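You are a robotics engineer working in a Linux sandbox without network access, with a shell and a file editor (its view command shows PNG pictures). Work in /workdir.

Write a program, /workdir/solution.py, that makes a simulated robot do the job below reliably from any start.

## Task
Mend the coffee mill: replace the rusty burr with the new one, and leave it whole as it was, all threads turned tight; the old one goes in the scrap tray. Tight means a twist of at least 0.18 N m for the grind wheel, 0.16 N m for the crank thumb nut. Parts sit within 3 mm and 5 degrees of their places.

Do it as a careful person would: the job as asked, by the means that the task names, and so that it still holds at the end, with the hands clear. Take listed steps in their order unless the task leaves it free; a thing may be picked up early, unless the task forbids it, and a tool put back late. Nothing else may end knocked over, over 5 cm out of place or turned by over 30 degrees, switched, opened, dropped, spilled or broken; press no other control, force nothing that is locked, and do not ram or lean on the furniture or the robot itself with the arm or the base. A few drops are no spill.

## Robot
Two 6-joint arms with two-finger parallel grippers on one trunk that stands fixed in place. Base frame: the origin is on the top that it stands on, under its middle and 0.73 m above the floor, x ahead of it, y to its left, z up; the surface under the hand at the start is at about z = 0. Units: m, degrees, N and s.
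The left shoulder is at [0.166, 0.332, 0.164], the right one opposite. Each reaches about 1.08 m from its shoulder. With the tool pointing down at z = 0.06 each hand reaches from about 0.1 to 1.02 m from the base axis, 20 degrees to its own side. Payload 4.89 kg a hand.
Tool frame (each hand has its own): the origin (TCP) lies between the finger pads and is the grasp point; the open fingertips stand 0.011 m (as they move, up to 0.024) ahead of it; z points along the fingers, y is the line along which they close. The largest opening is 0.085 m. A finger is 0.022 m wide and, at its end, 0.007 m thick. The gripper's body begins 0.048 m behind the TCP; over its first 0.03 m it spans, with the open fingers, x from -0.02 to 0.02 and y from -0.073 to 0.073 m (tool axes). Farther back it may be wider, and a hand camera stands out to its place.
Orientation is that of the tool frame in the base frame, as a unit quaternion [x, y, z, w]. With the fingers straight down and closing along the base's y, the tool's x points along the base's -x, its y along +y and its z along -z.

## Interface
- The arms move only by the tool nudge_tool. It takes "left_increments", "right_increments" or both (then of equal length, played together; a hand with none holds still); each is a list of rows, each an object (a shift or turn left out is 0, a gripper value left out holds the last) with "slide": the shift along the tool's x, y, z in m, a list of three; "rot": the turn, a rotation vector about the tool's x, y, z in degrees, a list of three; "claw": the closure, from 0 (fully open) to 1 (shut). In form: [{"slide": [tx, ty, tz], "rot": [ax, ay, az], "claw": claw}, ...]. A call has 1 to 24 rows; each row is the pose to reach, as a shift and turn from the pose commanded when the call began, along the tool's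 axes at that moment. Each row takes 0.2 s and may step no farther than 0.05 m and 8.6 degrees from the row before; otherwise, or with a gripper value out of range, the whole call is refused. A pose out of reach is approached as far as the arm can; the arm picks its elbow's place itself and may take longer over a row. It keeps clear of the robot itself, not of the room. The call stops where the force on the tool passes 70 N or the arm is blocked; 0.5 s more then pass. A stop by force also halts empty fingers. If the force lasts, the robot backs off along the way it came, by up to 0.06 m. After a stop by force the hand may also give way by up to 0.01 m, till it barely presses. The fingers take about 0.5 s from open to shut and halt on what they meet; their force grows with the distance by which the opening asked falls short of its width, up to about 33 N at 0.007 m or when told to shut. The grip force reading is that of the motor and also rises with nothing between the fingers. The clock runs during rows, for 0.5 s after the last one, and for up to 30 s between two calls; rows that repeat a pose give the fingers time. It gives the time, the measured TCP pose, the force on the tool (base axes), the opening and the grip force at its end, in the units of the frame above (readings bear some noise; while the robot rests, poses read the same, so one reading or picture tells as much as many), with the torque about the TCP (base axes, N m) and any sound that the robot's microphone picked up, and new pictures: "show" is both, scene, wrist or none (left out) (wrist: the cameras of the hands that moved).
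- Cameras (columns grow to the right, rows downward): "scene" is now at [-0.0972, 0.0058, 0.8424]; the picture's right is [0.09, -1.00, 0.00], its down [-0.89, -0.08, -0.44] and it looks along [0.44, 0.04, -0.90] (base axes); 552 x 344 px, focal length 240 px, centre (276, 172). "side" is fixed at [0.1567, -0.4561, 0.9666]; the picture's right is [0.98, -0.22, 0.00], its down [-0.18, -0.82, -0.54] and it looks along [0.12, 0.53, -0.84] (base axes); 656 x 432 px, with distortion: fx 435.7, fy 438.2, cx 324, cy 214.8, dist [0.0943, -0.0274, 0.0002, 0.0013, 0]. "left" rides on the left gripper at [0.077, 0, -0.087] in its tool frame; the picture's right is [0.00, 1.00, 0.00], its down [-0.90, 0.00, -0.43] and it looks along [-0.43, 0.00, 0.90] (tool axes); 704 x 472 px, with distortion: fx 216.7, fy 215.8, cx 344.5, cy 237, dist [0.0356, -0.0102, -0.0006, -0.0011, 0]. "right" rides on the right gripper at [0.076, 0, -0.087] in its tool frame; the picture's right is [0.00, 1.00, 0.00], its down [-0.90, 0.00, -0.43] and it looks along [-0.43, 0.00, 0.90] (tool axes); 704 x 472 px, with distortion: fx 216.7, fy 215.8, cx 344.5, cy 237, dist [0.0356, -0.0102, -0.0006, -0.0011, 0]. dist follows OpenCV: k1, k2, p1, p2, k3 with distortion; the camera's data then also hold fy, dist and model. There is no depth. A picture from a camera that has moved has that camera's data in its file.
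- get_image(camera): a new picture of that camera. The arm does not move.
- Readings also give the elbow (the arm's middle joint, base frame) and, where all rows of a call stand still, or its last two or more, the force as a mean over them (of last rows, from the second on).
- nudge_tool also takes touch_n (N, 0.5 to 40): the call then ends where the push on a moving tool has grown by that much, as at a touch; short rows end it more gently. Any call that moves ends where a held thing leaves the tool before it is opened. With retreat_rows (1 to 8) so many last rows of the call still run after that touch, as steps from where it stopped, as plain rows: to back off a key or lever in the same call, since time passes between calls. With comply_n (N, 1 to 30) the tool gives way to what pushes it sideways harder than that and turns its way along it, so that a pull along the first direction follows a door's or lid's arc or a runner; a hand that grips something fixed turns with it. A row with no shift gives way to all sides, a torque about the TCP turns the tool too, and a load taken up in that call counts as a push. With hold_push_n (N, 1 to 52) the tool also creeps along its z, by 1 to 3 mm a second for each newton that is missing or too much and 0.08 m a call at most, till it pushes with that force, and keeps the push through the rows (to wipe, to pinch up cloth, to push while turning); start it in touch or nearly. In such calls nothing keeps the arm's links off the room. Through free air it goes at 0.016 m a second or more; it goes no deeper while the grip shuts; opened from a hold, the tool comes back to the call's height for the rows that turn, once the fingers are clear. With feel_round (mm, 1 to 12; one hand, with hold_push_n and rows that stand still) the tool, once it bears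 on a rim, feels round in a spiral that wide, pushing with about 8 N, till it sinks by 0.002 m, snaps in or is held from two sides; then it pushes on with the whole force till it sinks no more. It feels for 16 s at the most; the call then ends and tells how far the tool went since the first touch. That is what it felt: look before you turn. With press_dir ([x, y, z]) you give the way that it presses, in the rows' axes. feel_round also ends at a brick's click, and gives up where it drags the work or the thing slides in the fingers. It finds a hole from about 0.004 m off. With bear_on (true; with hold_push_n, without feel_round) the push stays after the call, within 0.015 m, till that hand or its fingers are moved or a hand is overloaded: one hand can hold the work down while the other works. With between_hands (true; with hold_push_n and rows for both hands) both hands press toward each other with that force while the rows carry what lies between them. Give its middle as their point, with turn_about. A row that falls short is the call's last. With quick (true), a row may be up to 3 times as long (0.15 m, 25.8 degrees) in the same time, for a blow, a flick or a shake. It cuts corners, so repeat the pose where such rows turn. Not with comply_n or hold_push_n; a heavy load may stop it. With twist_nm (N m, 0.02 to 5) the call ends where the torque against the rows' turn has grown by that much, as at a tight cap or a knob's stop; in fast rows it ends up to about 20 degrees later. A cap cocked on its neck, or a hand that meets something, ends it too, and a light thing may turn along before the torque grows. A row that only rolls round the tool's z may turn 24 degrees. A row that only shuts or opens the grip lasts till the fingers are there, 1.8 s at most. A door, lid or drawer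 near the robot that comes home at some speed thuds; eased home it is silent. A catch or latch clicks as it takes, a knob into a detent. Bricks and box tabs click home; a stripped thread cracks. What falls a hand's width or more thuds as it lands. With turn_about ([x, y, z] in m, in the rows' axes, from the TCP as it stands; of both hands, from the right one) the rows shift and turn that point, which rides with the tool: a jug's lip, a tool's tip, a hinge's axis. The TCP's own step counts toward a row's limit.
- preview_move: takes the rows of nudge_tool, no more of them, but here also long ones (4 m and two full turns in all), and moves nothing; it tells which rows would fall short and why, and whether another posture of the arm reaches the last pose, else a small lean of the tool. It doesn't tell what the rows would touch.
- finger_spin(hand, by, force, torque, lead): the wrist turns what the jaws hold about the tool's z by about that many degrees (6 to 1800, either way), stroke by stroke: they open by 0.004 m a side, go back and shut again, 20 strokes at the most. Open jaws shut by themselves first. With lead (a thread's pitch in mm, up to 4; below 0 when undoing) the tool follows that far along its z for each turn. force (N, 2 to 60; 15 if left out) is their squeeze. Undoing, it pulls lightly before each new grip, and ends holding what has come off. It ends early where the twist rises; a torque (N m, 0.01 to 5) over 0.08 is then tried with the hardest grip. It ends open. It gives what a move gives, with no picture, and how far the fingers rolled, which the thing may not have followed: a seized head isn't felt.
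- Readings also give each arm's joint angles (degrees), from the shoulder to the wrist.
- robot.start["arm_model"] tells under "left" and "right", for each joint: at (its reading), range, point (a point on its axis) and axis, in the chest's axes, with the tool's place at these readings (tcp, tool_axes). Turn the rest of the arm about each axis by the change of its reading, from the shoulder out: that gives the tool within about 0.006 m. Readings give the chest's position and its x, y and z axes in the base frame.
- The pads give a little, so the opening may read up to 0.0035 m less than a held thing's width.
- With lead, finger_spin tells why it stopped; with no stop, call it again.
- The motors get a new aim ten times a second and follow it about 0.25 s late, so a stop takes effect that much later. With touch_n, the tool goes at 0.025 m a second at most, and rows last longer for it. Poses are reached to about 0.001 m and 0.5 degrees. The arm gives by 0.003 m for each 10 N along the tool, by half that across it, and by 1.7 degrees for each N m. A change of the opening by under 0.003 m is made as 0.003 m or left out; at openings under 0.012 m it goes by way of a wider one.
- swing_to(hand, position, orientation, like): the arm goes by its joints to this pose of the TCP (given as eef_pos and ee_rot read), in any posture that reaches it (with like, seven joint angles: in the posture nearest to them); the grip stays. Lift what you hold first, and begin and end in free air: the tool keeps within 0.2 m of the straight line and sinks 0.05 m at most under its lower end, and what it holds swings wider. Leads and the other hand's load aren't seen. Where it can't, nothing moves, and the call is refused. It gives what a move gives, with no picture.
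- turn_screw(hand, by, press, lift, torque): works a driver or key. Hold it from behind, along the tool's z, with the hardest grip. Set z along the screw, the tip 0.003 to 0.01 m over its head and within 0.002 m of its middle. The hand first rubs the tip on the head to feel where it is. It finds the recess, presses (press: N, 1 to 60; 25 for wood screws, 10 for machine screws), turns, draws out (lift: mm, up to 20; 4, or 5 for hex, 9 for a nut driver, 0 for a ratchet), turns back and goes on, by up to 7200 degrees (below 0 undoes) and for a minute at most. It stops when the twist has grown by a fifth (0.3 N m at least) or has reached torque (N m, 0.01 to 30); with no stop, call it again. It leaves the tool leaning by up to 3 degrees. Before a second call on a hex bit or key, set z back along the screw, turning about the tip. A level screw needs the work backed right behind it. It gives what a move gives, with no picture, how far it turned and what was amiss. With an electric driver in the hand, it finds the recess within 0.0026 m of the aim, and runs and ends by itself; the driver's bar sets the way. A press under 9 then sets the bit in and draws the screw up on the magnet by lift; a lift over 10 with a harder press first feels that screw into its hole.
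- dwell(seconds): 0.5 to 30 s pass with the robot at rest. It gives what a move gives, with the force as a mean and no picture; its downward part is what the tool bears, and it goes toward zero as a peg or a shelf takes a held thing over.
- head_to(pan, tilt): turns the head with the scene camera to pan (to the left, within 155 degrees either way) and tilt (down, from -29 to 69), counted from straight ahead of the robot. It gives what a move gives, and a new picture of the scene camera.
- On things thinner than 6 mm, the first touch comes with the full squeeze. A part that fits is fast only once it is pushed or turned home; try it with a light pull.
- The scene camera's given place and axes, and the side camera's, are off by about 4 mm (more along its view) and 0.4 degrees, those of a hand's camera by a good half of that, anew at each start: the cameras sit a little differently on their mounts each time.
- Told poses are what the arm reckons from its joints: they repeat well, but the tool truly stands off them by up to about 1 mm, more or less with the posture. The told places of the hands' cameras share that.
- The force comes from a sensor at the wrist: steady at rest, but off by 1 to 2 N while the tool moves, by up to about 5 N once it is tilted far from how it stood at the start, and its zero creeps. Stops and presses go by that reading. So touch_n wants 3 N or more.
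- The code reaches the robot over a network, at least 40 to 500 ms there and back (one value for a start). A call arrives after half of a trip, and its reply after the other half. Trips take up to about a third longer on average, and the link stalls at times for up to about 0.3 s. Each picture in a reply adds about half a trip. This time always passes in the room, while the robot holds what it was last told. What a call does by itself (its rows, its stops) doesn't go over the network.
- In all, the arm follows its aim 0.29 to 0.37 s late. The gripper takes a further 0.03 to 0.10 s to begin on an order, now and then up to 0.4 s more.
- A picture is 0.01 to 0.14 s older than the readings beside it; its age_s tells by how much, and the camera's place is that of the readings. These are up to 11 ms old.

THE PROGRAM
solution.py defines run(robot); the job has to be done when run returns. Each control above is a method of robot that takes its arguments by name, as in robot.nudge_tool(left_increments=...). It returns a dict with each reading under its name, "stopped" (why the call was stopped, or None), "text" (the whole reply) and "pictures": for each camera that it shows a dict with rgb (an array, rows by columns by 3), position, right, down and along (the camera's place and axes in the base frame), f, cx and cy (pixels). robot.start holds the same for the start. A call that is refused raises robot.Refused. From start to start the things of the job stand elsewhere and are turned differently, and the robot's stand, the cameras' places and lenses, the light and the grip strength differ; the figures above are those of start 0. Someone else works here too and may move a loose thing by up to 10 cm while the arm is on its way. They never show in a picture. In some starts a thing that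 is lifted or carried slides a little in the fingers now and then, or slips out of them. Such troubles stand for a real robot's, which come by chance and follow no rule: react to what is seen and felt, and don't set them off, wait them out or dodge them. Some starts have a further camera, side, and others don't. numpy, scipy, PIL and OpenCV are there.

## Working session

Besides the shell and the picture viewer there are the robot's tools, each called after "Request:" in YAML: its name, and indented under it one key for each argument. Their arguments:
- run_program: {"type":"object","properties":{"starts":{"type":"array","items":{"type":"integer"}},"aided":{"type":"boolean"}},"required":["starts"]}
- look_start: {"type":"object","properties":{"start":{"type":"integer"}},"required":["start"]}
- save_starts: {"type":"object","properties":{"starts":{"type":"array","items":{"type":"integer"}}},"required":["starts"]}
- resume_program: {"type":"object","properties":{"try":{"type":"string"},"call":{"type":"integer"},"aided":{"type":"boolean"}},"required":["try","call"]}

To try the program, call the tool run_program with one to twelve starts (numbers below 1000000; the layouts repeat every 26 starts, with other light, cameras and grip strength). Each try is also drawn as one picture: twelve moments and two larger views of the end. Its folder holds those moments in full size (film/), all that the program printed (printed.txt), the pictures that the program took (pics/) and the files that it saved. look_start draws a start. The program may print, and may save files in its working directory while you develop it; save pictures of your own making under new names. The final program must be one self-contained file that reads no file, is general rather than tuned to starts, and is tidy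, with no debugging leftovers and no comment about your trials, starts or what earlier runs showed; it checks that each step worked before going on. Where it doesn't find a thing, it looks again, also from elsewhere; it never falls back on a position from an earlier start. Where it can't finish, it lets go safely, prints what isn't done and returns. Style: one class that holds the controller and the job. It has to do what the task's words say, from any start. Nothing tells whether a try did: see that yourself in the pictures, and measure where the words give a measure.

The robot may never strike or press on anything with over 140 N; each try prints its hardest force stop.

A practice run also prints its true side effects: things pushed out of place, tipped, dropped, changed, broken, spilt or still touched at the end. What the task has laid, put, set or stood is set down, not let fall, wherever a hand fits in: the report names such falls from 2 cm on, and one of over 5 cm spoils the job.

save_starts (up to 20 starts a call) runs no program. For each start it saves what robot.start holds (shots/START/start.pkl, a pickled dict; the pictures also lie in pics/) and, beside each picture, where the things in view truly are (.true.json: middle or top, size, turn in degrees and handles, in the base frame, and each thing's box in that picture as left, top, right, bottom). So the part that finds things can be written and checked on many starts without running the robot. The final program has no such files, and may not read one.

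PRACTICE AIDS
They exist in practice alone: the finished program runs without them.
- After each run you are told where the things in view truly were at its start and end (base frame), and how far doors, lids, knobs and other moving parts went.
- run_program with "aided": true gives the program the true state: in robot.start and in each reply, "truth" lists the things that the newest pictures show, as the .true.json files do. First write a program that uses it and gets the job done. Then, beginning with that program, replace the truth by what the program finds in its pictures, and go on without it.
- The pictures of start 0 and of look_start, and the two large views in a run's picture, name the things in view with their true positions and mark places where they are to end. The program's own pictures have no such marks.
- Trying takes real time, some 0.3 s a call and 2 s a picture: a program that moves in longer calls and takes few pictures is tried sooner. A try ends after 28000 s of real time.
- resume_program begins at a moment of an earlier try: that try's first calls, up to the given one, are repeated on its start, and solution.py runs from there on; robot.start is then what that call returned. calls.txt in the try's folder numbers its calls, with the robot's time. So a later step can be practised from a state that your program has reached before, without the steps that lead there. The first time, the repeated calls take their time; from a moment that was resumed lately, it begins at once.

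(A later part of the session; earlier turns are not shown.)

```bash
        """Turns on in small steps, bearing down so that the mill stays put. Tells whether the twist is reached."""
        self.rise(hand, -0.0015)
        for _ in range(25):
            if self.state[hand + '_moment'][2] - idle > TIGHT:
                return True
            if self.wrist(hand) > WRIST_LIMIT + 4:
                break
            self.roll(hand, 2.5)
        self.rise(hand, 0.0015)
        return False

    def wiggle(self, hand, radius, sway):
        """Bears lightly on the shaft and circles, so that the hole finds it."""
        self.rise(hand, -0.0012)
        centre = self.pose(hand)
        poses = [centre + np.r_[radius * min(1, i / 14) * along(i * 1080 / 22), -0.001 * i / 22,
                                sway * math.sin(i * math.pi / 11), 0, 0] for i in range(1, 23)]
        self.nudge(hand, self.rows(hand, poses + [shifted(centre, -0.001 * UP)] * 2))

    def slide_on(self, hand):
        """Slides the held part down the shaft to its seat, or to the top of its thread. Tells whether it is there."""
        part = PARTS[self.load[hand].name]
        goal = part.seat + part.pitch * THREAD_TURNS
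        for attempt in range(6):
            free = self.bottom(hand) < SHOULDER - 0.003 or self.lower(hand, max(SHOULDER - 0.005, goal - 0.004))
            if free and goal < SHOULDER - 0.012:
                free = self.lower(hand, goal + 0.004, step=0.0025)
            free = free and self.lower(hand, goal - 0.004)
            if not self.holds(hand) or free:
                return False
            if self.bottom(hand) < goal + 0.002:
                return True
            self.wiggle(hand, 0.0014 + 0.0003 * attempt, 4 + attempt if part.period in (90, 360) else 0)
        return False

    def lift_off(self, hand):
        """Draws the held part off the shaft. Tells whether it is still held."""
        width = self.load[hand].width
        for touch in (8, 12, 20):
            if self.lower(hand, SHAFT_TOP + 0.008, step=0.004, touch=touch) and self.holds(hand):
                return True
            if not self.holds(hand):
                break
        self.let_go(hand, width, MILL_TOP + 0.034)
        return False

    def take_off(self, hand, name):
        """Takes the topmost part off the mill. Tells whether it is in the hand."""
        part = PARTS[name]
        if name == 'hopper':
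            self.hopper_turn = (find_bar(self.mill_view, self.mill, 0.161, 0.024, 0.040) or self.mill_yaw) - self.mill_yaw
        place = self.seat(name)
        if part.pitch:
            yaw = self.heading(hand, self.mill) - SIDE[hand] * WRIST_LIMIT
        elif part.period:
            yaw = self.nearest_yaw(hand, self.mill, bearing(place.axes[:, 0]), min(part.period, 180))
        else:
            yaw = self.outward(hand, self.mill)
        if not self.take(hand, name, place, upright_grasp(name, place, yaw)):
            return False
        if part.pitch:
            self.unscrew(hand)
        return self.lift_off(hand)

    def fit(self, hand):
        """Puts the load on the shaft, and lets go of it. Tells whether it is seated and tight."""
        load = self.load[hand]
        part = PARTS[load.name]
        if part.pitch:
            yaw = self.heading(hand, self.mill) + SIDE[hand] * WRIST_LIMIT
        elif part.period:
            turn = bearing(self.seat(load.name).axes[:, 0]) - bearing((DOWN @ load.place.axes)[:, 0])
            yaw = self.nearest_yaw(hand, self.mill, turn, part.period)
        else:
            yaw = self.outward(hand, self.mill)
        there = self.travel(hand, upright_grasp(load.name, standing(self.mill, SHAFT_TOP + 0.005), yaw).pose)
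        if there and self.holds(hand) and self.slide_on(hand):
            done = not part.pitch or self.screw_on(hand)
            self.lost[load.name] = self.mill
            self.let_go(hand, load.width, MILL_TOP + 0.034)
            return done
        if not self.holds(hand):
            self.let_go(hand, load.width, MILL_TOP + 0.034)
        elif not there or self.lift_off(hand):
            self.lay_aside(hand)
        return False

    # ---------------------------------------------------------------- the job

    def gather(self, name):
        """Looks for a part that fell, and takes it down to the table if it lies on the mill."""
        for _ in range(4):
            place = self.find('right', name)
            if not place or floor_of(name, place) < BODY_TOP / 2:
                break
            if self.pick_up('right', name):
                self.lay_aside('right')
        self.measure_mill('right')

    def remove(self, name):
        """Moves the topmost part from the mill to the table. Whatever fell into the hopper comes out with it."""
        for _ in range(5):
            if self.take_off('right', name):
                self.lay_aside('right')
            self.measure_mill('right')
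            if self.top != name:
                for fallen in [fallen for fallen in self.lost if name in (fallen, 'hopper')]:
                    self.gather(fallen)
                return
        raise RuntimeError(f'the {name} does not come off')

    def install(self, name):
        """Moves a part from the table to its seat on the mill; one that does not stand well is first stood up."""
        emptied = False
        for _ in range(12):
            if not self.find('right', name):
                below = self.mounted()[1:]
                if emptied or not below:
                    raise RuntimeError(f'the {name} is not found')
                for other in reversed(below):
                    self.remove(other)
                for other in below:
                    self.install(other)
                emptied = True
            elif self.pick_up('right', name):
                if not self.load['right'].proper:
                    self.lay_aside('right')
                    continue
                done = self.fit('right')
                self.measure_mill('right')
                if self.top == name:
                    if done:
                        return
                    self.remove(name)
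        raise RuntimeError(f'the {name} does not go on')

    def scrap_rusty_burr(self):
        name = 'rusty burr'
        self.travel('right', self.rest_pose('right', -20, 0.45, 0.30))
        self.swing_left(60, 0)
        tray = self.find_scrap_tray(np.array([0.25, 0.35]))
        self.calibrate('left')
        self.measure_mill('left')
        for _ in range(8):
            if (self.take_off if self.top == name else self.pick_up)('left', name):
                tray = self.find_scrap_tray(middle_of(tray))
                xy = middle_of(tray)
                if self.holds('left') and self.set_down('left', self.hovering('left', xy, 0.024, self.outward('left', xy), 30)):
                    self.top = None
            if self.top == name:
                self.measure_mill('left')
            if self.top != name:
                place = self.find('left', name)
                if not place:
                    raise RuntimeError('the rusty burr is not found')
                if cv2.pointPolygonTest(tray, tuple(centre_of(name, place)), True) > 0.012:
                    self.swing_left(30, 120)
                    return
        raise RuntimeError('the rusty burr does not get into the scrap tray')

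    def prepare(self):
        self.swing_left(40, 120)
        self.survey()
        self.calibrate('right')
        self.measure_mill('right')

    def withdraw(self):
        """Lowers any load till it rests, opens the hands and raises them."""
        for hand in SIDE:
            if self.holds(hand):
                if distance(self.pose(hand)[:2], self.mill) > 0.02 or self.bottom(hand) > SHAFT_TOP:
                    self.rise(hand, -self.pose(hand)[2], step=0.004, touch_n=4)
                self.let_go(hand, self.load[hand].width)
            if self.pose(hand)[2] < 0.3:
                self.rise(hand, 0.32 - self.pose(hand)[2])

    def mend(self):
        steps = [('find the mill', self.prepare)]
        steps += [(f'take the {name} off', lambda name=name: self.remove(name)) for name in reversed(STACK)]
        steps += [('put the rusty burr in the scrap tray', self.scrap_rusty_burr),
                  ('measure the bare mill', lambda: self.measure_mill('right'))]
        steps += [(f'put the {name} on', lambda name=name: self.install(name)) for name in ('new burr',) + STACK]
        try:
            while steps:
                steps[0][1]()
                steps.pop(0)
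            print('The mill is mended and the rusty burr is in the scrap tray.')
        except (RuntimeError, self.robot.Refused) as trouble:
            print(f'Stopped because {trouble}. Not done: {"; ".join(text for text, _ in steps)}.')
        self.withdraw()


def run(robot):
    MillMender(robot).mend()
EOF
cat head.py pics.py body.py > sol.py && rm head.py pics.py body.py lib3.py && python -c "import sol" && wc sol.py
```

```text
 1280  7923 65752 sol.py
```

```bash
cd /workdir; ls dev dev/v2 dev/v3 dev/t; sed -n 1,420p dev/v3/sol.py
```

```text
dev:
base.py
col.py
e1.py
e10.py
e2.py
e3.py
e4.py
e5.py
e6.py
e7.py
e8.py
e9.py
geo.py
mock.py
mont.py
slides.py
t
v1
v2
v3
vis.py

dev/t:
cs.py
d116.py
d122.py
ds.py
dv.py
dv2.py
ev3.py
fit.py
fit2.py
prev.py
prof.py
r1.py
r2.py
r3.py
reach.py
zoom.py

dev/v2:
aid.py
drop.py
sol.py

dev/v3:
sol.py
"""Replaces the rusty burr of a hand coffee mill with the new one."""
import itertools
import math
from collections import namedtuple

import cv2
import numpy as np
from scipy.optimize import least_squares
from scipy.spatial.transform import Rotation

# A pose of the tool is an array: x, y, z, yaw, lean (of the closing line), tilt (about the closing line).
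# A part's Place has its origin in the middle of its underside, and its z along the hole for the shaft.
Place = namedtuple('Place', 'origin axes')
View = namedtuple('View', 'rgb tones origin axes lens')
Mesh = namedtuple('Mesh', 'ends normals sharp points middle size')
# The grip for work on the shaft. level: of the fingertips above the underside, ahead: of the TCP.
Grip = namedtuple('Grip', 'width level ahead tilt')
# A way to take a part: the tool's pose, the width, and whether it is the grip for work on the shaft.
Grasp = namedtuple('Grasp', 'pose width proper')
# A part in the hand, with its place in the tool's axes.
Load = namedtuple('Load', 'name width proper place')
# seat: height of the underside in the mill. period: turn that leaves it alike. pitch: of its thread.
# rim: height and radius of a circle that shows from above. rests: lean and tilt at which it can lie.
# pinches: point, closing lines and width for taking it as it lies.
# solids: origin, axis and profile (radius, height; in mm) of the round bodies that make it up.
Part = namedtuple('Part', 'seat period pitch colour rim grip rests pinches solids')

UP = np.array([0.0, 0.0, 1.0])
DOWN = np.diag([-1.0, 1.0, -1.0])
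ENDS = np.array([UP, -UP])
ACROSS = np.array([[math.cos(turn), math.sin(turn), 0] for turn in np.radians(np.arange(0, 360, 15))])
BURR = Part(0.103, 0, 0, 'steel', (0.031, 0.0104), Grip(0.0208, 0.0270, 0.0180, 30), [(0, 0), (0, 111)],
            [((0, 0, 0.027), ACROSS, 0.0208), ((0, 0, 0.015), ENDS, 0.031)],
            [((0, 0, 0), 2, [(5.5, 0), (21, 0), (21, 2), (17, 11), (10.4, 22), (10.4, 31), (5.5, 31)])])
PARTS = {
    'thumb nut': Part(
        0.193, 0, 0.001, 'brass', (0.009, 0.0120), Grip(0.0235, 0.0020, 0.0243, 0), [(0, 0), (0, 90), (0, 180)],
        [((0, 0, 0.006), ACROSS, 0.0235), ((0, 0, 0.0085), ENDS, 0.017)],
        [((0, 0, 0), 2, [(4, 0), (11.7, 0), (11.7, 6), (11.7, 12.5), (6.3, 16.3), (0.1, 17)])]),
    'crank': Part(
        0.181, 360, 0, 'grey', (0.012, 0.0105), Grip(0.0204, 0.0022, 0.0243, 0), [(0, 0), (75, 0), (-75, 0), (0, 161)],
        [((0.095, 0, 0.032), ACROSS, 0.026), ((0.055, 0, 0.0065), np.roll(ACROSS, 1, 1), 0.0076)],
        [((0, 0, 0), 2, [(4.4, 0), (10.3, 0), (10.3, 12), (4.4, 12)]),
         ((0, 0, 6.5), 0, [(3.8, x) for x in range(12, 101, 11)]),
         ((95, 0, 0), 2, [(6, 10), (9, 20), (13, 30), (12.7, 35), (11, 40), (7.5, 44), (3, 45.5)])]),
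    'collar': Part(
        0.172, 90, 0, 'grey', (0.009, 0.0114), Grip(0.0232, 0.0018, 0.0243, 0), [(0, 0), (0, 90)],
        [((0, 0, 0.0045), ACROSS, 0.0232), ((0, 0, 0.0045), ENDS, 0.009)],
        [((0, 0, 0), 2, [(4.4, 0), (11.4, 0), (11.4, 4.5), (11.4, 9), (4.4, 9)])]),
    'wheel': Part(
        0.163, 0, 0.0015, 'yellow', (0.009, 0.0171), Grip(0.0332, 0.0020, 0.0234, 0), [(0, 0), (0, 90), (0, 180)],
        [((0, 0, 0.0045), ACROSS, 0.0332), ((0, 0, 0.0045), ENDS, 0.009)],
        [((0, 0, 0), 2, [(6.3, 0), (17, 0), (17, 4.5), (17, 9), (5.4, 9)])]),
    'hopper': Part(
        0.103, 180, 0, 'copper', (0.053, 0.0493), Grip(0.0220, 0.0470, 0.0243, 0), [(0, 0), (0, 62), (0, 130), (0, 177)],
        [((0, 0, 0.006), ACROSS, 0.058)],
        [((0, 0, 0), 2, [(24, 0), (28.5, 0), (29.5, 12), (38, 23), (45, 36), (48, 47), (49.3, 53), (47, 53)]),
         ((0, 0, 0), 2, [(11, 60), (4.5, 60)])]),
    'new burr': BURR,
    'rusty burr': BURR._replace(colour='copper'),
}
STACK = ('hopper', 'wheel', 'collar', 'crank', 'thumb nut')
THREAD_TURNS = 6
TIGHT = 0.3
BODY_TOP, BODY_HALF, SHOULDER, SHAFT_TOP, MILL_TOP = 0.100, 0.065, 0.191, 0.204, 0.226
HOPPER_RIM, PLATE_RIM = (0.156, 0.0470), (0.105, 0.0376)
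TRAY_FLOOR, TRAY_TOP = 0.004, 0.030

# The room: beyond NEAR, whatever is not table counts as TALL. The hands stay short of FAR,
# and the elbow out of a zone (x, y, radius, top) behind the right shoulder.
NEAR, TALL, FAR = 0.45, 0.27, 0.73
KEEP_OUT = (-0.35, -0.74, 0.28, 0.47)

# Limits of the logarithms of green, red over green and green over blue, counted from the table's wood.
COLOURS = {
    'wood': ((-1.2, -0.12, -0.11), (9, 0.12, 0.25)),
    'grey': ((-9, -0.30, -0.48), (9, 0.06, -0.11)),
    'steel': ((-9, -0.60, -0.75), (9, 0.15, 0.15)),
    'brass': ((-9, -0.05, 0.28), (9, 0.33, 9)),
    'yellow': ((-1.9, -0.35, -0.50), (9, 0.33, 9)),
    'copper': ((-9, 0.30, -0.08), (9, 9, 9)),
    'red': ((-1.8, 0.22, -0.6), (9, 9, -0.08)),
    'blue': ((-1.8, -9, -9), (9, -0.27, -0.50)),
}

FULL_OPENING, FINGER_HALF = 0.0853, 0.011
SHOULDER_HEIGHT, UPPER_ARM, FOREARM = 0.164, 0.425, 0.392
WRIST_OFFSET, WRIST_LINK, WRIST_BEHIND, WRIST_LIMIT = 0.133, 0.100, 0.242, 166
TILTS = np.arange(-35, 66, 5)
CAMERA = np.array([0.077, 0.0, -0.087])
FINGER_ROW = 258
SIDE = {'right': 1, 'left': -1}
CELL = 0.005
ROUND = np.arange(0, 360, 4.0)


# -------------------------------------------------------------------- geometry

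def frame(yaw, lean=0.0, tilt=0.0):
    return Rotation.from_euler('ZXY', [yaw, lean, tilt], degrees=True).as_matrix()


def pose_at(xy, z, yaw, tilt=0.0):
    return np.r_[xy, z, yaw, 0.0, tilt]


def tool_axes(pose):
    return frame(*pose[3:]) @ DOWN


def shifted(pose, shift):
    return pose + np.r_[shift, 0, 0, 0]


def standing(xy, z, yaw=0.0):
    return Place(np.r_[xy, z], frame(yaw))


def placed(points, place):
    return place.origin + points @ place.axes.T


def is_upright(place):
    return place.axes[2, 2] > 0.999


def along(degrees):
    return np.stack([np.cos(np.radians(degrees)), np.sin(np.radians(degrees))], -1)


def bearing(vector):
    return math.degrees(math.atan2(vector[1], vector[0]))


def wrap(degrees, period=360):
    return (degrees + period / 2) % period - period / 2


def distance(a, b):
    return np.linalg.norm(np.subtract(a, b), axis=-1)


def square_grid(centre, half, step):
    ticks = np.arange(-half, half + step / 2, step)
    return np.dstack(np.meshgrid(ticks, ticks, indexing='ij')) + centre


def polar_grid(centre, radii, angles=ROUND):
    return centre + np.asarray(radii)[None, :, None] * along(angles)[:, None, :]


def gaps(points, columns):
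    """Distance of each point from the nearest of the upright columns (x, y, radius, top)."""
    beside = distance(points[:, None, :2], columns[:, :2]) - columns[:, 2]
    above = points[:, None, 2] - columns[:, 3]
    return np.where(np.minimum(beside, above) > 0, np.hypot(beside, above), np.maximum(beside, above)).min(1)


def fingertip(opening):
    """How far the fingertips stand ahead of the TCP."""
    return np.interp(opening, (0.022, 0.033, 0.06, FULL_OPENING), (0.0243, 0.0234, 0.0195, 0.011))


def finger_corners(opening):
    return np.array(list(itertools.product(
        (-FINGER_HALF, FINGER_HALF), (-opening / 2 - 0.007, opening / 2 + 0.007), [fingertip(opening)])))


def hand_balls(opening):
    """Balls (x, y, z in the tool's axes, radius) that cover the fingers, knuckles, body and camera."""
    half, tip = opening / 2, fingertip(opening)
    finger = [(x, half + 0.0035, tip - back, 0.0045) for x in (-0.007, 0.007) for back in (0.004, 0.016)]
    finger += [(0, half + 0.008, tip - 0.034, 0.013), (0, 0.7 * half + 0.022, tip - 0.058, 0.019), (0, 0.048, -0.066, 0.022)]
    body = [(0, 0, z, 0.043) for z in (-0.09, -0.13, -0.18)]
    return np.r_[finger, np.multiply(finger, (1, -1, 1, 1)), body, [(*CAMERA, 0.035)]]


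def mesh(solids):
    """The edges of round bodies, each with its two ends, the normals of the faces beside it, and if it is sharp."""
    edges = []
    for origin, axis, profile in solids:
        def ring(radius, height, turn):
            return np.roll(np.c_[radius * along(np.arange(turn, turn + 360, 10)), np.full(36, height)], axis + 1, 1)
        slopes = np.diff(profile, axis=0)[:, ::-1] * (1, -1)
        slopes = slopes / distance(slopes, 0)[:, None]
        for i, corner in enumerate(profile):
            below, above = slopes[max(i - 1, 0)], slopes[min(i, len(slopes) - 1)]
            sharp = below @ above < 0.88 or (abs(below[1]) > 0.999 and i in (0, len(slopes)))
            start = origin + ring(*corner, 0)
            edges.append([start, origin + ring(*corner, 10), ring(*below, 5), ring(*above, 5), np.full((36, 3), sharp)])
            if i < len(slopes):
                edges.append([start, origin + ring(*profile[i + 1], 0), ring(*above, -5), ring(*above, 5), 0 * start])
    edges = np.concatenate(edges, 1)
    ends = edges[:2] / 1000
    low, high = ends[0].min(0), ends[0].max(0)
    return Mesh(ends, edges[2:4], edges[4, :, 0] > 0, ends[0, ::5], (low + high) / 2, (high - low).max() / 2)


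MESHES = {name: mesh(part.solids) for name, part in PARTS.items()}


def centre_of(name, place):
    return placed(MESHES[name].middle, place)[:2]


def floor_of(name, place):
    return placed(MESHES[name].ends[0], place)[:, 2].min()


def resting(name, xy, floor, axes):
    """The place with these axes at which the part's middle is over the point and it touches the floor."""
    turned = Place(np.zeros(3), axes)
    return Place(np.r_[xy - centre_of(name, turned), floor - floor_of(name, turned)], axes)


def upright_grasp(name, place, yaw):
    """The grasp for work on the shaft, of a part that stands at this place."""
    grip = PARTS[name].grip
    tips = pose_at(place.origin[:2], place.origin[2] + grip.level, yaw, grip.tilt)
    return Grasp(shifted(tips, -grip.ahead * tool_axes(tips)[:, 2]), grip.width, True)


def pinch_grasps(name, place):
    """Ways to take a part as it lies, with the fingers clear of the floor and of its wider portions.

    Each comes with a cost, which mostly tells how far from upright the hand could set it down."""
    surface = placed(np.linspace(*MESHES[name].ends, 4, endpoint=False).reshape(-1, 3), place)
    floor = surface[:, 2].min()
    for rank, (point, lines, width) in enumerate(PARTS[name].pinches):
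        point = placed(point + 0.003 * place.axes[2, 2] * UP, place)
        for line, tilt in itertools.product(lines @ place.axes.T, TILTS[::2]):
            if abs(line[2]) > 0.72:
                continue
            angles = bearing(line) - 90, math.degrees(math.asin(line[2])), tilt
            axes = frame(*angles) @ DOWN
            local = (surface - point) @ axes
            wide = local[(abs(local[:, 1]) > width / 2 + 0.001) | (local[:, 2] < -0.055)]
            up = DOWN @ axes.T @ place.axes[:, 2]
            left = math.degrees(math.acos(min(1, (along(TILTS) @ (up[2], -up[0])).max())))
            for depth, aside in itertools.product((0.009, 0.005), (0, -0.004, 0.004, -0.008, 0.008)):
                position = point + axes @ (aside, 0, depth - fingertip(width))
                rubs = (abs(wide[:, 0] - aside) < FINGER_HALF + 0.001) & (wide[:, 2] < depth + 0.001)
                lowest = placed(finger_corners(width), Place(position, axes))[:, 2].min()
                if lowest > floor + 0.0008 and not rubs.any():
                    cost = left + 20 * rank + 0.5 * abs(angles[1]) + 0.15 * abs(tilt) + 500 * (abs(aside) - depth)
                    yield cost, Grasp(np.r_[position, angles], width, False)
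                    break


# -------------------------------------------------------------------- pictures

def remounted(view, error):
    """The view with its camera shifted and turned in its own axes."""
    return view._replace(origin=view.origin + view.axes @ error[:3],
                         axes=view.axes @ Rotation.from_rotvec(error[3:6]).as_matrix())


def pixels(view, xy, z):
    """Columns and rows of points at the height z."""
    points = np.concatenate([xy, np.broadcast_to(z, xy.shape[:-1])[..., None]], -1)
    local = (points - view.origin) @ view.axes
    x, y = np.moveaxis(np.clip(local[..., :2] / np.maximum(local[..., 2:], 1e-4), -3, 3), -1, 0)
    fx, fy, cx, cy, k1, k2, p1, p2, k3 = view.lens
    r2 = np.minimum(x * x + y * y, 4.5)
    gain = 1 + r2 * (k1 + r2 * (k2 + r2 * k3))
    column = cx + fx * (x * gain + 2 * p1 * x * y + p2 * (r2 + 2 * x * x))
    row = cy + fy * (y * gain + 2 * p2 * x * y + p1 * (r2 + 2 * y * y))
    return column.astype(np.float32), row.astype(np.float32)


def in_sight(view, xy, z):
    column, row = pixels(view, xy, z)
    return (column > 1) & (column < view.rgb.shape[1] - 2) & (row > 1) & (row < FINGER_ROW)


def sample(view, image, xy, z):
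    return cv2.remap(image, *pixels(view, xy, z), cv2.INTER_CUBIC, borderMode=cv2.BORDER_REPLICATE)


def shows(view, colour, xy, z):
    """Which of the points have this colour in the picture."""
    tones, (low, high) = sample(view, view.tones, xy, z), COLOURS[colour]
    return ((tones > low) & (tones < high)).all(-1)


def edge_map(view, grid, z, faint):
    """The edges on a level grid, as complex numbers with twice their direction and a size that nears 1."""
    patch = cv2.GaussianBlur(sample(view, view.tones, grid, z), (0, 0), 0.7) * [1, 2, 1.5]
    gx, gy = np.gradient(patch, axis=(0, 1))
    return ((gx + 1j * gy) ** 2).sum(2) / ((gx ** 2 + gy ** 2).sum(2) + faint ** 2)


def match(edges, pattern):
    return cv2.filter2D(edges.real, -1, pattern.real) + cv2.filter2D(edges.imag, -1, pattern.imag)


def find_rings(view, centre, half, z, radius):
    """Level circles of this height and radius near the centre, as (share of the rim seen, middle), best first."""
    step = max(min(radius / 16, 0.0015), 0.7 * (view.origin[2] - z) / view.lens[0])
    grid = square_grid(centre, half + radius + 3 * step, step)
    offsets = square_grid(0, math.ceil(radius / step) + 2, 1) @ [1, 1j]
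    ring = np.exp(-((abs(offsets) - radius / step) / 0.9) ** 2)
    score = match(edge_map(view, grid, z, 0.04), ring / ring.sum() * np.exp(2j * np.angle(offsets)))
    peaks = (score == cv2.dilate(score, np.ones((9, 9)))) & (score > 0.3)
    peaks &= (distance(grid, centre) <= half) & in_sight(view, grid, z)
    return sorted(zip(score[peaks], grid[peaks]), key=lambda found: -found[0])


def ring_score(view, centre, z, radius):
    return max((score for score, _ in find_rings(view, centre, 0.004, z, radius)), default=0.0)


def fit_circle(view, centre, z, radius, reach, dark_inside=False):
    """Middle, radius and edge points of the circle that lies within reach of the given one."""
    circle = np.r_[centre, radius]
    for span in (reach, max(0.0012, reach / 2)):
        radii = circle[2] + np.linspace(-span, span, 41)
        strip = sample(view, view.rgb, polar_grid(circle[:2], radii), z)
        slope = cv2.GaussianBlur(np.gradient(strip, axis=1), (7, 3), 0)
        strength = slope.sum(2) if dark_inside else np.linalg.norm(slope, axis=2)
        best = np.clip(strength.argmax(1), 1, 39)
        before, peak, after = (strength[np.arange(len(ROUND)), best + k] for k in (-1, 0, 1))
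        fine = np.clip(0.5 * (before - after) / np.minimum(before - 2 * peak + after, -1e-6), -1, 1)
        points = circle[:2] + (radii[best] + fine * span / 20)[:, None] * along(ROUND)
        fit = least_squares(lambda c: distance(points, c[:2]) - c[2], circle,
                            loss='cauchy', f_scale=0.0002, x_scale=0.001)
        circle = fit.x
    return circle[:2], circle[2], points[abs(fit.fun) < 0.0005]


def fit_mounting(views, outlines, z, guess):
    """The camera error (6 values) and circle (3 values) that bring the outlines of several views together."""
    rays = [(np.c_[points, np.full(len(points), z)] - view.origin) @ view.axes
            for view, points in zip((remounted(view, guess) for view in views), outlines)]

    def misfit(x):
        terms = [x[:3] / 0.0025, x[3:6] / 0.005]
        for view, local in zip((remounted(view, x) for view in views), rays):
            way = local @ view.axes.T
            points = view.origin[:2] + way[:, :2] * (z - view.origin[2]) / way[:, 2:]
            terms.append((distance(points, x[6:8]) - x[8]) / 0.0008)
        return np.concatenate(terms)
    return least_squares(misfit, guess, x_scale=0.001).x


def find_bar(view, centre, z, inner, outer):
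    """Direction of a narrow grey bar that runs out from the centre, or None."""
    angles = np.arange(0, 360, 0.5)
    line = polar_grid(centre, np.linspace(inner, outer, 12), angles)
    middle, left, right = (sample(view, view.tones, line + k * along(angles + 90)[:, None], z) for k in (0, 0.01, -0.01))
    bar = (shows(view, 'grey', line, z) & (np.minimum(distance(middle, left), distance(middle, right)) > 0.22)).mean(1)
    wide = np.mean([np.roll(bar, k) for k in range(-3, 4)], 0)
    if wide.max() < 0.7:
        return None
    offsets = wrap(angles - angles[wide.argmax()])
    return angles[wide.argmax()] + np.average(offsets, weights=bar * (abs(offsets) < 20))


def square_hole_yaw(view, centre, z):
    grid = square_grid(centre, 0.008, 0.0002)
    gx, gy = np.gradient(cv2.GaussianBlur(sample(view, view.rgb, grid, z).sum(2), (0, 0), 2))
    slopes = (gx + 1j * gy)[distance(grid, centre) < 0.0075]
    return np.angle((slopes ** 4 / (abs(slopes) ** 2 + 1e-6)).sum(), deg=True) / 4


def body_yaw(view, centre):
    """Direction of the edges of the mill's square top, from 0 to 90 degrees."""
    yaws = np.arange(0, 360, 0.25)
    spread = np.r_[np.linspace(-0.06, -0.02, 20), np.linspace(0.02, 0.06, 20)]
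    lines = [sample(view, view.tones, polar_grid(centre, spread, yaws + 90)
                    + (BODY_HALF + 0.0008 * k) * along(yaws)[:, None], BODY_TOP) for k in range(-2, 3)]
    contrast = sum(abs(np.clip(outer - inner, -0.15, 0.15).mean(1)).sum(1)
                   for inner, outer in zip(lines, lines[2:]))
    return yaws[contrast.reshape(4, -1).sum(0).argmax()]


def find_tray(view, colour, centre, half, z):
    """Outline of the largest patch of a tray's colour near the centre, or None."""
    grid = square_grid(centre, half, 0.002)
    mask = (shows(view, colour, grid, z) & in_sight(view, grid, z)).astype(np.uint8)
    mask = cv2.morphologyEx(mask, cv2.MORPH_OPEN, np.ones((3, 3)))
    count, labels, stats, _ = cv2.connectedComponentsWithStats(mask)
    areas = stats[1:, cv2.CC_STAT_AREA] * 0.002 ** 2
    areas[areas > 0.03] = 0
    if count < 2 or areas.max() < 0.004:
        return None
    return cv2.convexHull(grid[labels == 1 + areas.argmax()].astype(np.float32))[:, 0]


def middle_of(outline):
    return np.array(cv2.minAreaRect(outline)[0])


def find_mill(view, centre, half):
    """Rough middle of the mill near the centre and the rim by which it shows, or None."""
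    for rim, colour, probe in ((HOPPER_RIM, 'copper', (0.030, 0.040)), (PLATE_RIM, 'grey', (0.025, 0.029))):
        for score, xy in find_rings(view, centre, half, *rim):
            if score > 0.62 and shows(view, colour, polar_grid(xy, probe), rim[0]).mean() > 0.45:
                return xy, rim
    return None


def topmost_part(view, centre, rim):
    """The uppermost part on the shaft, seen from straight above; None for the bare shaft."""
    def share(colour, radii, z):
        return shows(view, colour, polar_grid(centre, radii), z).mean()

    def has_rim(name):
        part = PARTS[name]
        return ring_score(view, centre, part.seat + part.rim[0], part.rim[1]) > 0.55

    if rim == PLATE_RIM:
        if share('copper', (0.013, 0.016), 0.12) > 0.5:
            return 'rusty burr'
        return 'new burr' if has_rim('new burr') else None
    if find_bar(view, centre, 0.19, 0.052, 0.068) is not None:
        return 'thumb nut' if share('brass', (0.008, 0.010), 0.2) > 0.4 else 'crank'
    if np.median(sample(view, view.tones, polar_grid(centre, (0.0145, 0.016)), 0.172)[..., 0]) < -0.8:
        return 'hopper'
    return 'collar' if has_rim('collar') else 'wheel'
```

```bash
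cd /workdir; cat dev/v2/aid.py; echo ------; cat dev/v2/drop.py
```

```text
import json, sys, traceback
TN = {'thumb nut': 'crank thumb nut', 'crank': 'mill crank', 'collar': 'lock collar', 'wheel': 'grind wheel', 'hopper': 'mill hopper',
      'rusty burr': 'rusty burr', 'new burr': 'new burr'}
SKIP = ('nudge', 'move', 'shift', 'call', 'look', 'look_from', '<listcomp>', '<lambda>', 'mend', 'run', 'wrapped', 'probe')


def callers():
    fr = sys._getframe(1); names = []; part = ''
    while fr and fr.f_code.co_name != 'run':
        if fr.f_code.co_name not in SKIP and fr.f_code.co_name not in names[-1:]: names.append(fr.f_code.co_name)
        if not part and fr.f_locals.get('name') in list(TN): part = fr.f_locals['name']
        fr = fr.f_back
    return names, part


class Spy:
    def __init__(self, robot):
        self._r = robot; self.n = 0; self.start = robot.start; self.Refused = robot.Refused; self.log = open('calls.log', 'w'); self.last = None; self.t = 0
    def __getattr__(self, k):
        f = getattr(self._r, k)
        def call(**kw):
            r = f(**kw); self.n += 1; self.last = r
            if k in ('nudge_tool', 'swing_to'):
                h = kw.get('hand') or ('right' if 'right_increments' in kw else 'left')
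                names, part = callers(); g = lambda v: ' '.join('%g' % x for x in v); self.t = r['time']
                extra = [l for l in r['text'].split('\n') if not l.startswith(('time:', 'left_', 'right_', 'chest', 'head pan', 'stops so far', 'hardest press')) and 'joints allow' not in l]
                self.log.write('%d t%.0f %s %s %s [%s] F[%s] M[%s] w%.1f j %.0f %.0f %.0f %s\n' % (self.n, r['time'], part, '<'.join(names[:3]), h[0], g(r[h + '_eef_pos']), g(r[h + '_force']), g(r[h + '_moment']), r[h + '_width'] * 1000, *[r[h + '_joint angles'][i] for i in (0, 1, 6)], ' | '.join(extra)[:200]))
                self.log.flush()
                odd = [l for l in extra if 'by as much as was asked' not in l and 'torque grew' not in l]
                if odd: print('!', self.n, part, '<'.join(names[:3]), ' | '.join(odd).replace('approached as far as the arm can', '')[:130])
            return r
        return call


class Watched(MillMender):
    def __init__(self, robot):
        super().__init__(robot); self.T = {}; self.out = open('views.jsonl', 'w'); self.held = set(); self.ref = None
    def note(self, s, show=False):
        self.robot.log.write('# %s\n' % s)
        if show: print(self.robot.n, s)
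    def hub(self, name):
        t = self.T[TN[name]]
        return np.array(t['centre'][:2]) - (0.05 * along(t['yaw']) if name == 'crank' else 0)
    def look(self, hand, tag=None):
        view = super().look(hand); truth = self.robot.last.get('truth', []); names, part = callers()
        self.held |= {TN[n] for n in self.load.values() if n}
        for t in truth:
            c = t.get('centre', t.get('top')); o = self.T.get(t['name'])
            if o and t['name'] not in self.held and distance(c[:2], o.get('centre', o.get('top'))[:2]) > 0.008 and 'drawer' not in t['name']:
                self.note('MOVED %s %s %s -> %s %s tilt %s' % (t['name'], o.get('centre', o.get('top')), o.get('yaw'), c, t.get('yaw'), t.get('tilt')), True)
            self.T[t['name']] = t
            if t['name'] not in [TN[n] for n in self.load.values() if n]: self.held.discard(t['name'])
        self.out.write(json.dumps({'n': self.robot.n, 'hand': hand, 'tag': tag or [n for n in names if n not in ('look_down', 'view_mill')][0], 'part': part, 'load': self.load[hand], 'pos': list(self.state[hand + '_eef_pos']), 'rot': list(self.state[hand + '_ee_rot']),
                                   'width': self.state[hand + '_width'], 'mount': self.mounting[hand].tolist(), 'wood': self.wood[hand].tolist(), 'truth': truth}) + '\n'); self.out.flush()
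        return view
    def probe(self, hand, tag):
        name = self.load[hand]
        if not name or not self.T: return
        self.look(hand, tag); t = self.T[TN[name]]; p, R = self.measured(hand)
        local = R.T @ (np.r_[self.hub(name), t['centre'][2]] - p) * 1000; yaw = wrap(t['yaw'] - self.yaw_tilt(hand)[0])
        if tag == 'gripped': self.ref = local, t['tilt'], yaw
        slid = abs(local - self.ref[0]).max() > 1.8 or abs(t['tilt'] - self.ref[1]) > 2.5 or abs(wrap(yaw - self.ref[2])) > 3
        self.note('%s %s %s inhand %s (was %s) tilt %s dyaw %.0f' % ('SLID' if slid else '', name, tag, local.round(1), self.ref[0].round(1), t['tilt'], wrap(yaw - self.ref[2])), slid)
        if slid: self.ref = local, t['tilt'], yaw
    def grasp(self, hand, name, *a, **k):
        ok = super().grasp(hand, name, *a, **k)
        if ok: self.probe(hand, 'gripped')
        else: self.note('no grip on %s' % name, True)
        return ok
    def lift_off(self, hand, part):
        self.probe(hand, 'gripped'); return super().lift_off(hand, part)
    def slide_on(self, hand, part):
        self.probe(hand, 'hover'); n = self.robot.n; ok = super().slide_on(hand, part)
        self.note('slide_on %s calls %d bottom %.4f' % (ok, self.robot.n - n, self.bottom(hand, part) - part.seat - 6 * part.pitch), not ok); return ok
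    def lower(self, hand, part, bottom, **k):
        if bottom < 0: self.probe(hand, 'setdown')
        return super().lower(hand, part, bottom, **k)
    def screw_on(self, hand, part):
        ok = super().screw_on(hand, part); self.note('screw_on %s Mz %.2f bottom %.4f' % (ok, self.state[hand + '_moment'][2], self.bottom(hand, part) - part.seat), not ok); return ok
    def calibrate(self, hand):
        super().calibrate(hand); self.note('mount %s' % (self.mounting[hand] * 1000).round(1))
    def survey(self):
        super().survey()
        cv2.imwrite('room.png', np.clip(np.hstack([self.bare_room[::-1, ::-1], self.tall_room[::-1, ::-1]]) * 1500, 0, 255).astype(np.uint8))
    def measure_mill(self, hand):
        super().measure_mill(hand); b = self.T.get('coffee mill body')
        if not b: return
        top = None
        for n in ('rusty burr', 'new burr') + STACK:
            if TN[n] in self.T and 0.1 < self.T[TN[n]]['foot_top_z'][0] < 0.205 and distance(self.hub(n), b['centre'][:2]) < 0.006: top = n
        e = (self.mill - b['centre'][:2]) * 1000; d = wrap(self.mill_yaw - b['yaw'])
        self.note('mill err %s yaw %.1f top %s / %s' % (e.round(1), d, self.top, top), abs(e).max() > 2 or abs(d) > 4 or top != self.top)
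    def find(self, hand, name):
        n = self.robot.n; pose = super().find(hand, name)
        if self.T:
            t = self.T[TN[name]]; e = (pose.xy - self.hub(name)) * 1000; d = wrap(pose.yaw - t['yaw'], PARTS[name].period) if PARTS[name].period else 0
            self.note('found %s at %s err %s yaw %.1f floor %.3f/%.3f tilt %s calls %d' % (name, pose.xy.round(3), e.round(1), d, pose.floor, t['foot_top_z'][0], t['tilt'], self.robot.n - n),
                      abs(e).max() > 2 or abs(d) > 3 or t['tilt'] > 5 or abs(pose.floor - t['foot_top_z'][0]) > 0.002)
        return pose


def run(robot):
    try:
        Watched(Spy(robot)).mend()
    except Exception:
        print(traceback.format_exc()[-700:])
------


class Dropper(Watched):
    def probe(self, hand, tag): pass
    def truth_of(self, name, xy):
        for z in (0.28, 0.38):
            self.T.pop(TN[name], None)
            self.look_down('right', xy, z)
            if TN[name] in self.T: return self.T[TN[name]]
    def drops(self, name, offset, rng):
        part = PARTS[name]; hand = 'right'; res = []
        for k in range(4):
            xy, yaw = self.free_spot(name, offset)
            way = (xy - self.mill) / distance(xy, self.mill)
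            tilt = part.tilt if k == 0 else rng.uniform(25, 55)
            z = 0.215 if k == 0 else rng.uniform(0.08, 0.2)
            start = np.r_[xy - 0.05 * way * (k == 0), z + part.level + part.ahead]
            self.travel(hand, start, yaw, tilt)
            if self.holds(hand):
                self.held.add(TN[name])
                self.move(hand, self.aim[hand][0] + np.r_[0.08 * way * (k == 0), 0.001], opening=0.05)
            self.load[hand] = None
            self.robot.dwell(seconds=3)
            t = self.truth_of(name, xy)
            if t is None: res.append('lost'); break
            c = np.array(t['centre'][:2]); res.append('%d(%.0fcm z%.0f)' % (t['tilt'], distance(c, xy) * 100, t['centre'][2] * 1000))
            self.loose[name] = Pose(self.hub(name), 0.0, t['yaw'])
            if t['tilt'] > 5:
                yaws = self.yaws_around(hand, c)
                base = self.easiest(hand, [self.view_pose(c, 0.12, y) for y in yaws])
                self.look_from(hand, base)
                for turn in (90, -90):
                    poses = [self.view_pose(c + 0.05 * along(y), 0.10, y, 0) for y in (self.nearest_yaw(hand, c, base[1] + turn + d) for d in (0, 20, -20, 40, -40))]
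                    self.look_from(hand, self.easiest(hand, poses))
                break
            try: offset = self.pick_up(hand, name)
            except RuntimeError: res.append('notfound'); break
            if offset is None: break
        print(name, *res)
    def mend(self):
        rng = np.random.default_rng(int(abs(self.state['right_eef_pos'][0]) * 1e5 + self.state['head pan, tilt'][0] * 100) % 9973)
        self.prepare()
        for name in STACK[::-1] + ('rusty burr', 'new burr'):
            try:
                offset = self.take_off('right', name) if name != 'new burr' else self.pick_up('right', name)
                if offset is not None: self.drops(name, offset, rng)
                self.measure_mill('right')
            except RuntimeError as e:
                print(name, e); self.withdraw()


def run(robot):
    try:
        Dropper(Spy(robot)).mend()
    except Exception:
        print(traceback.format_exc()[-700:])
```

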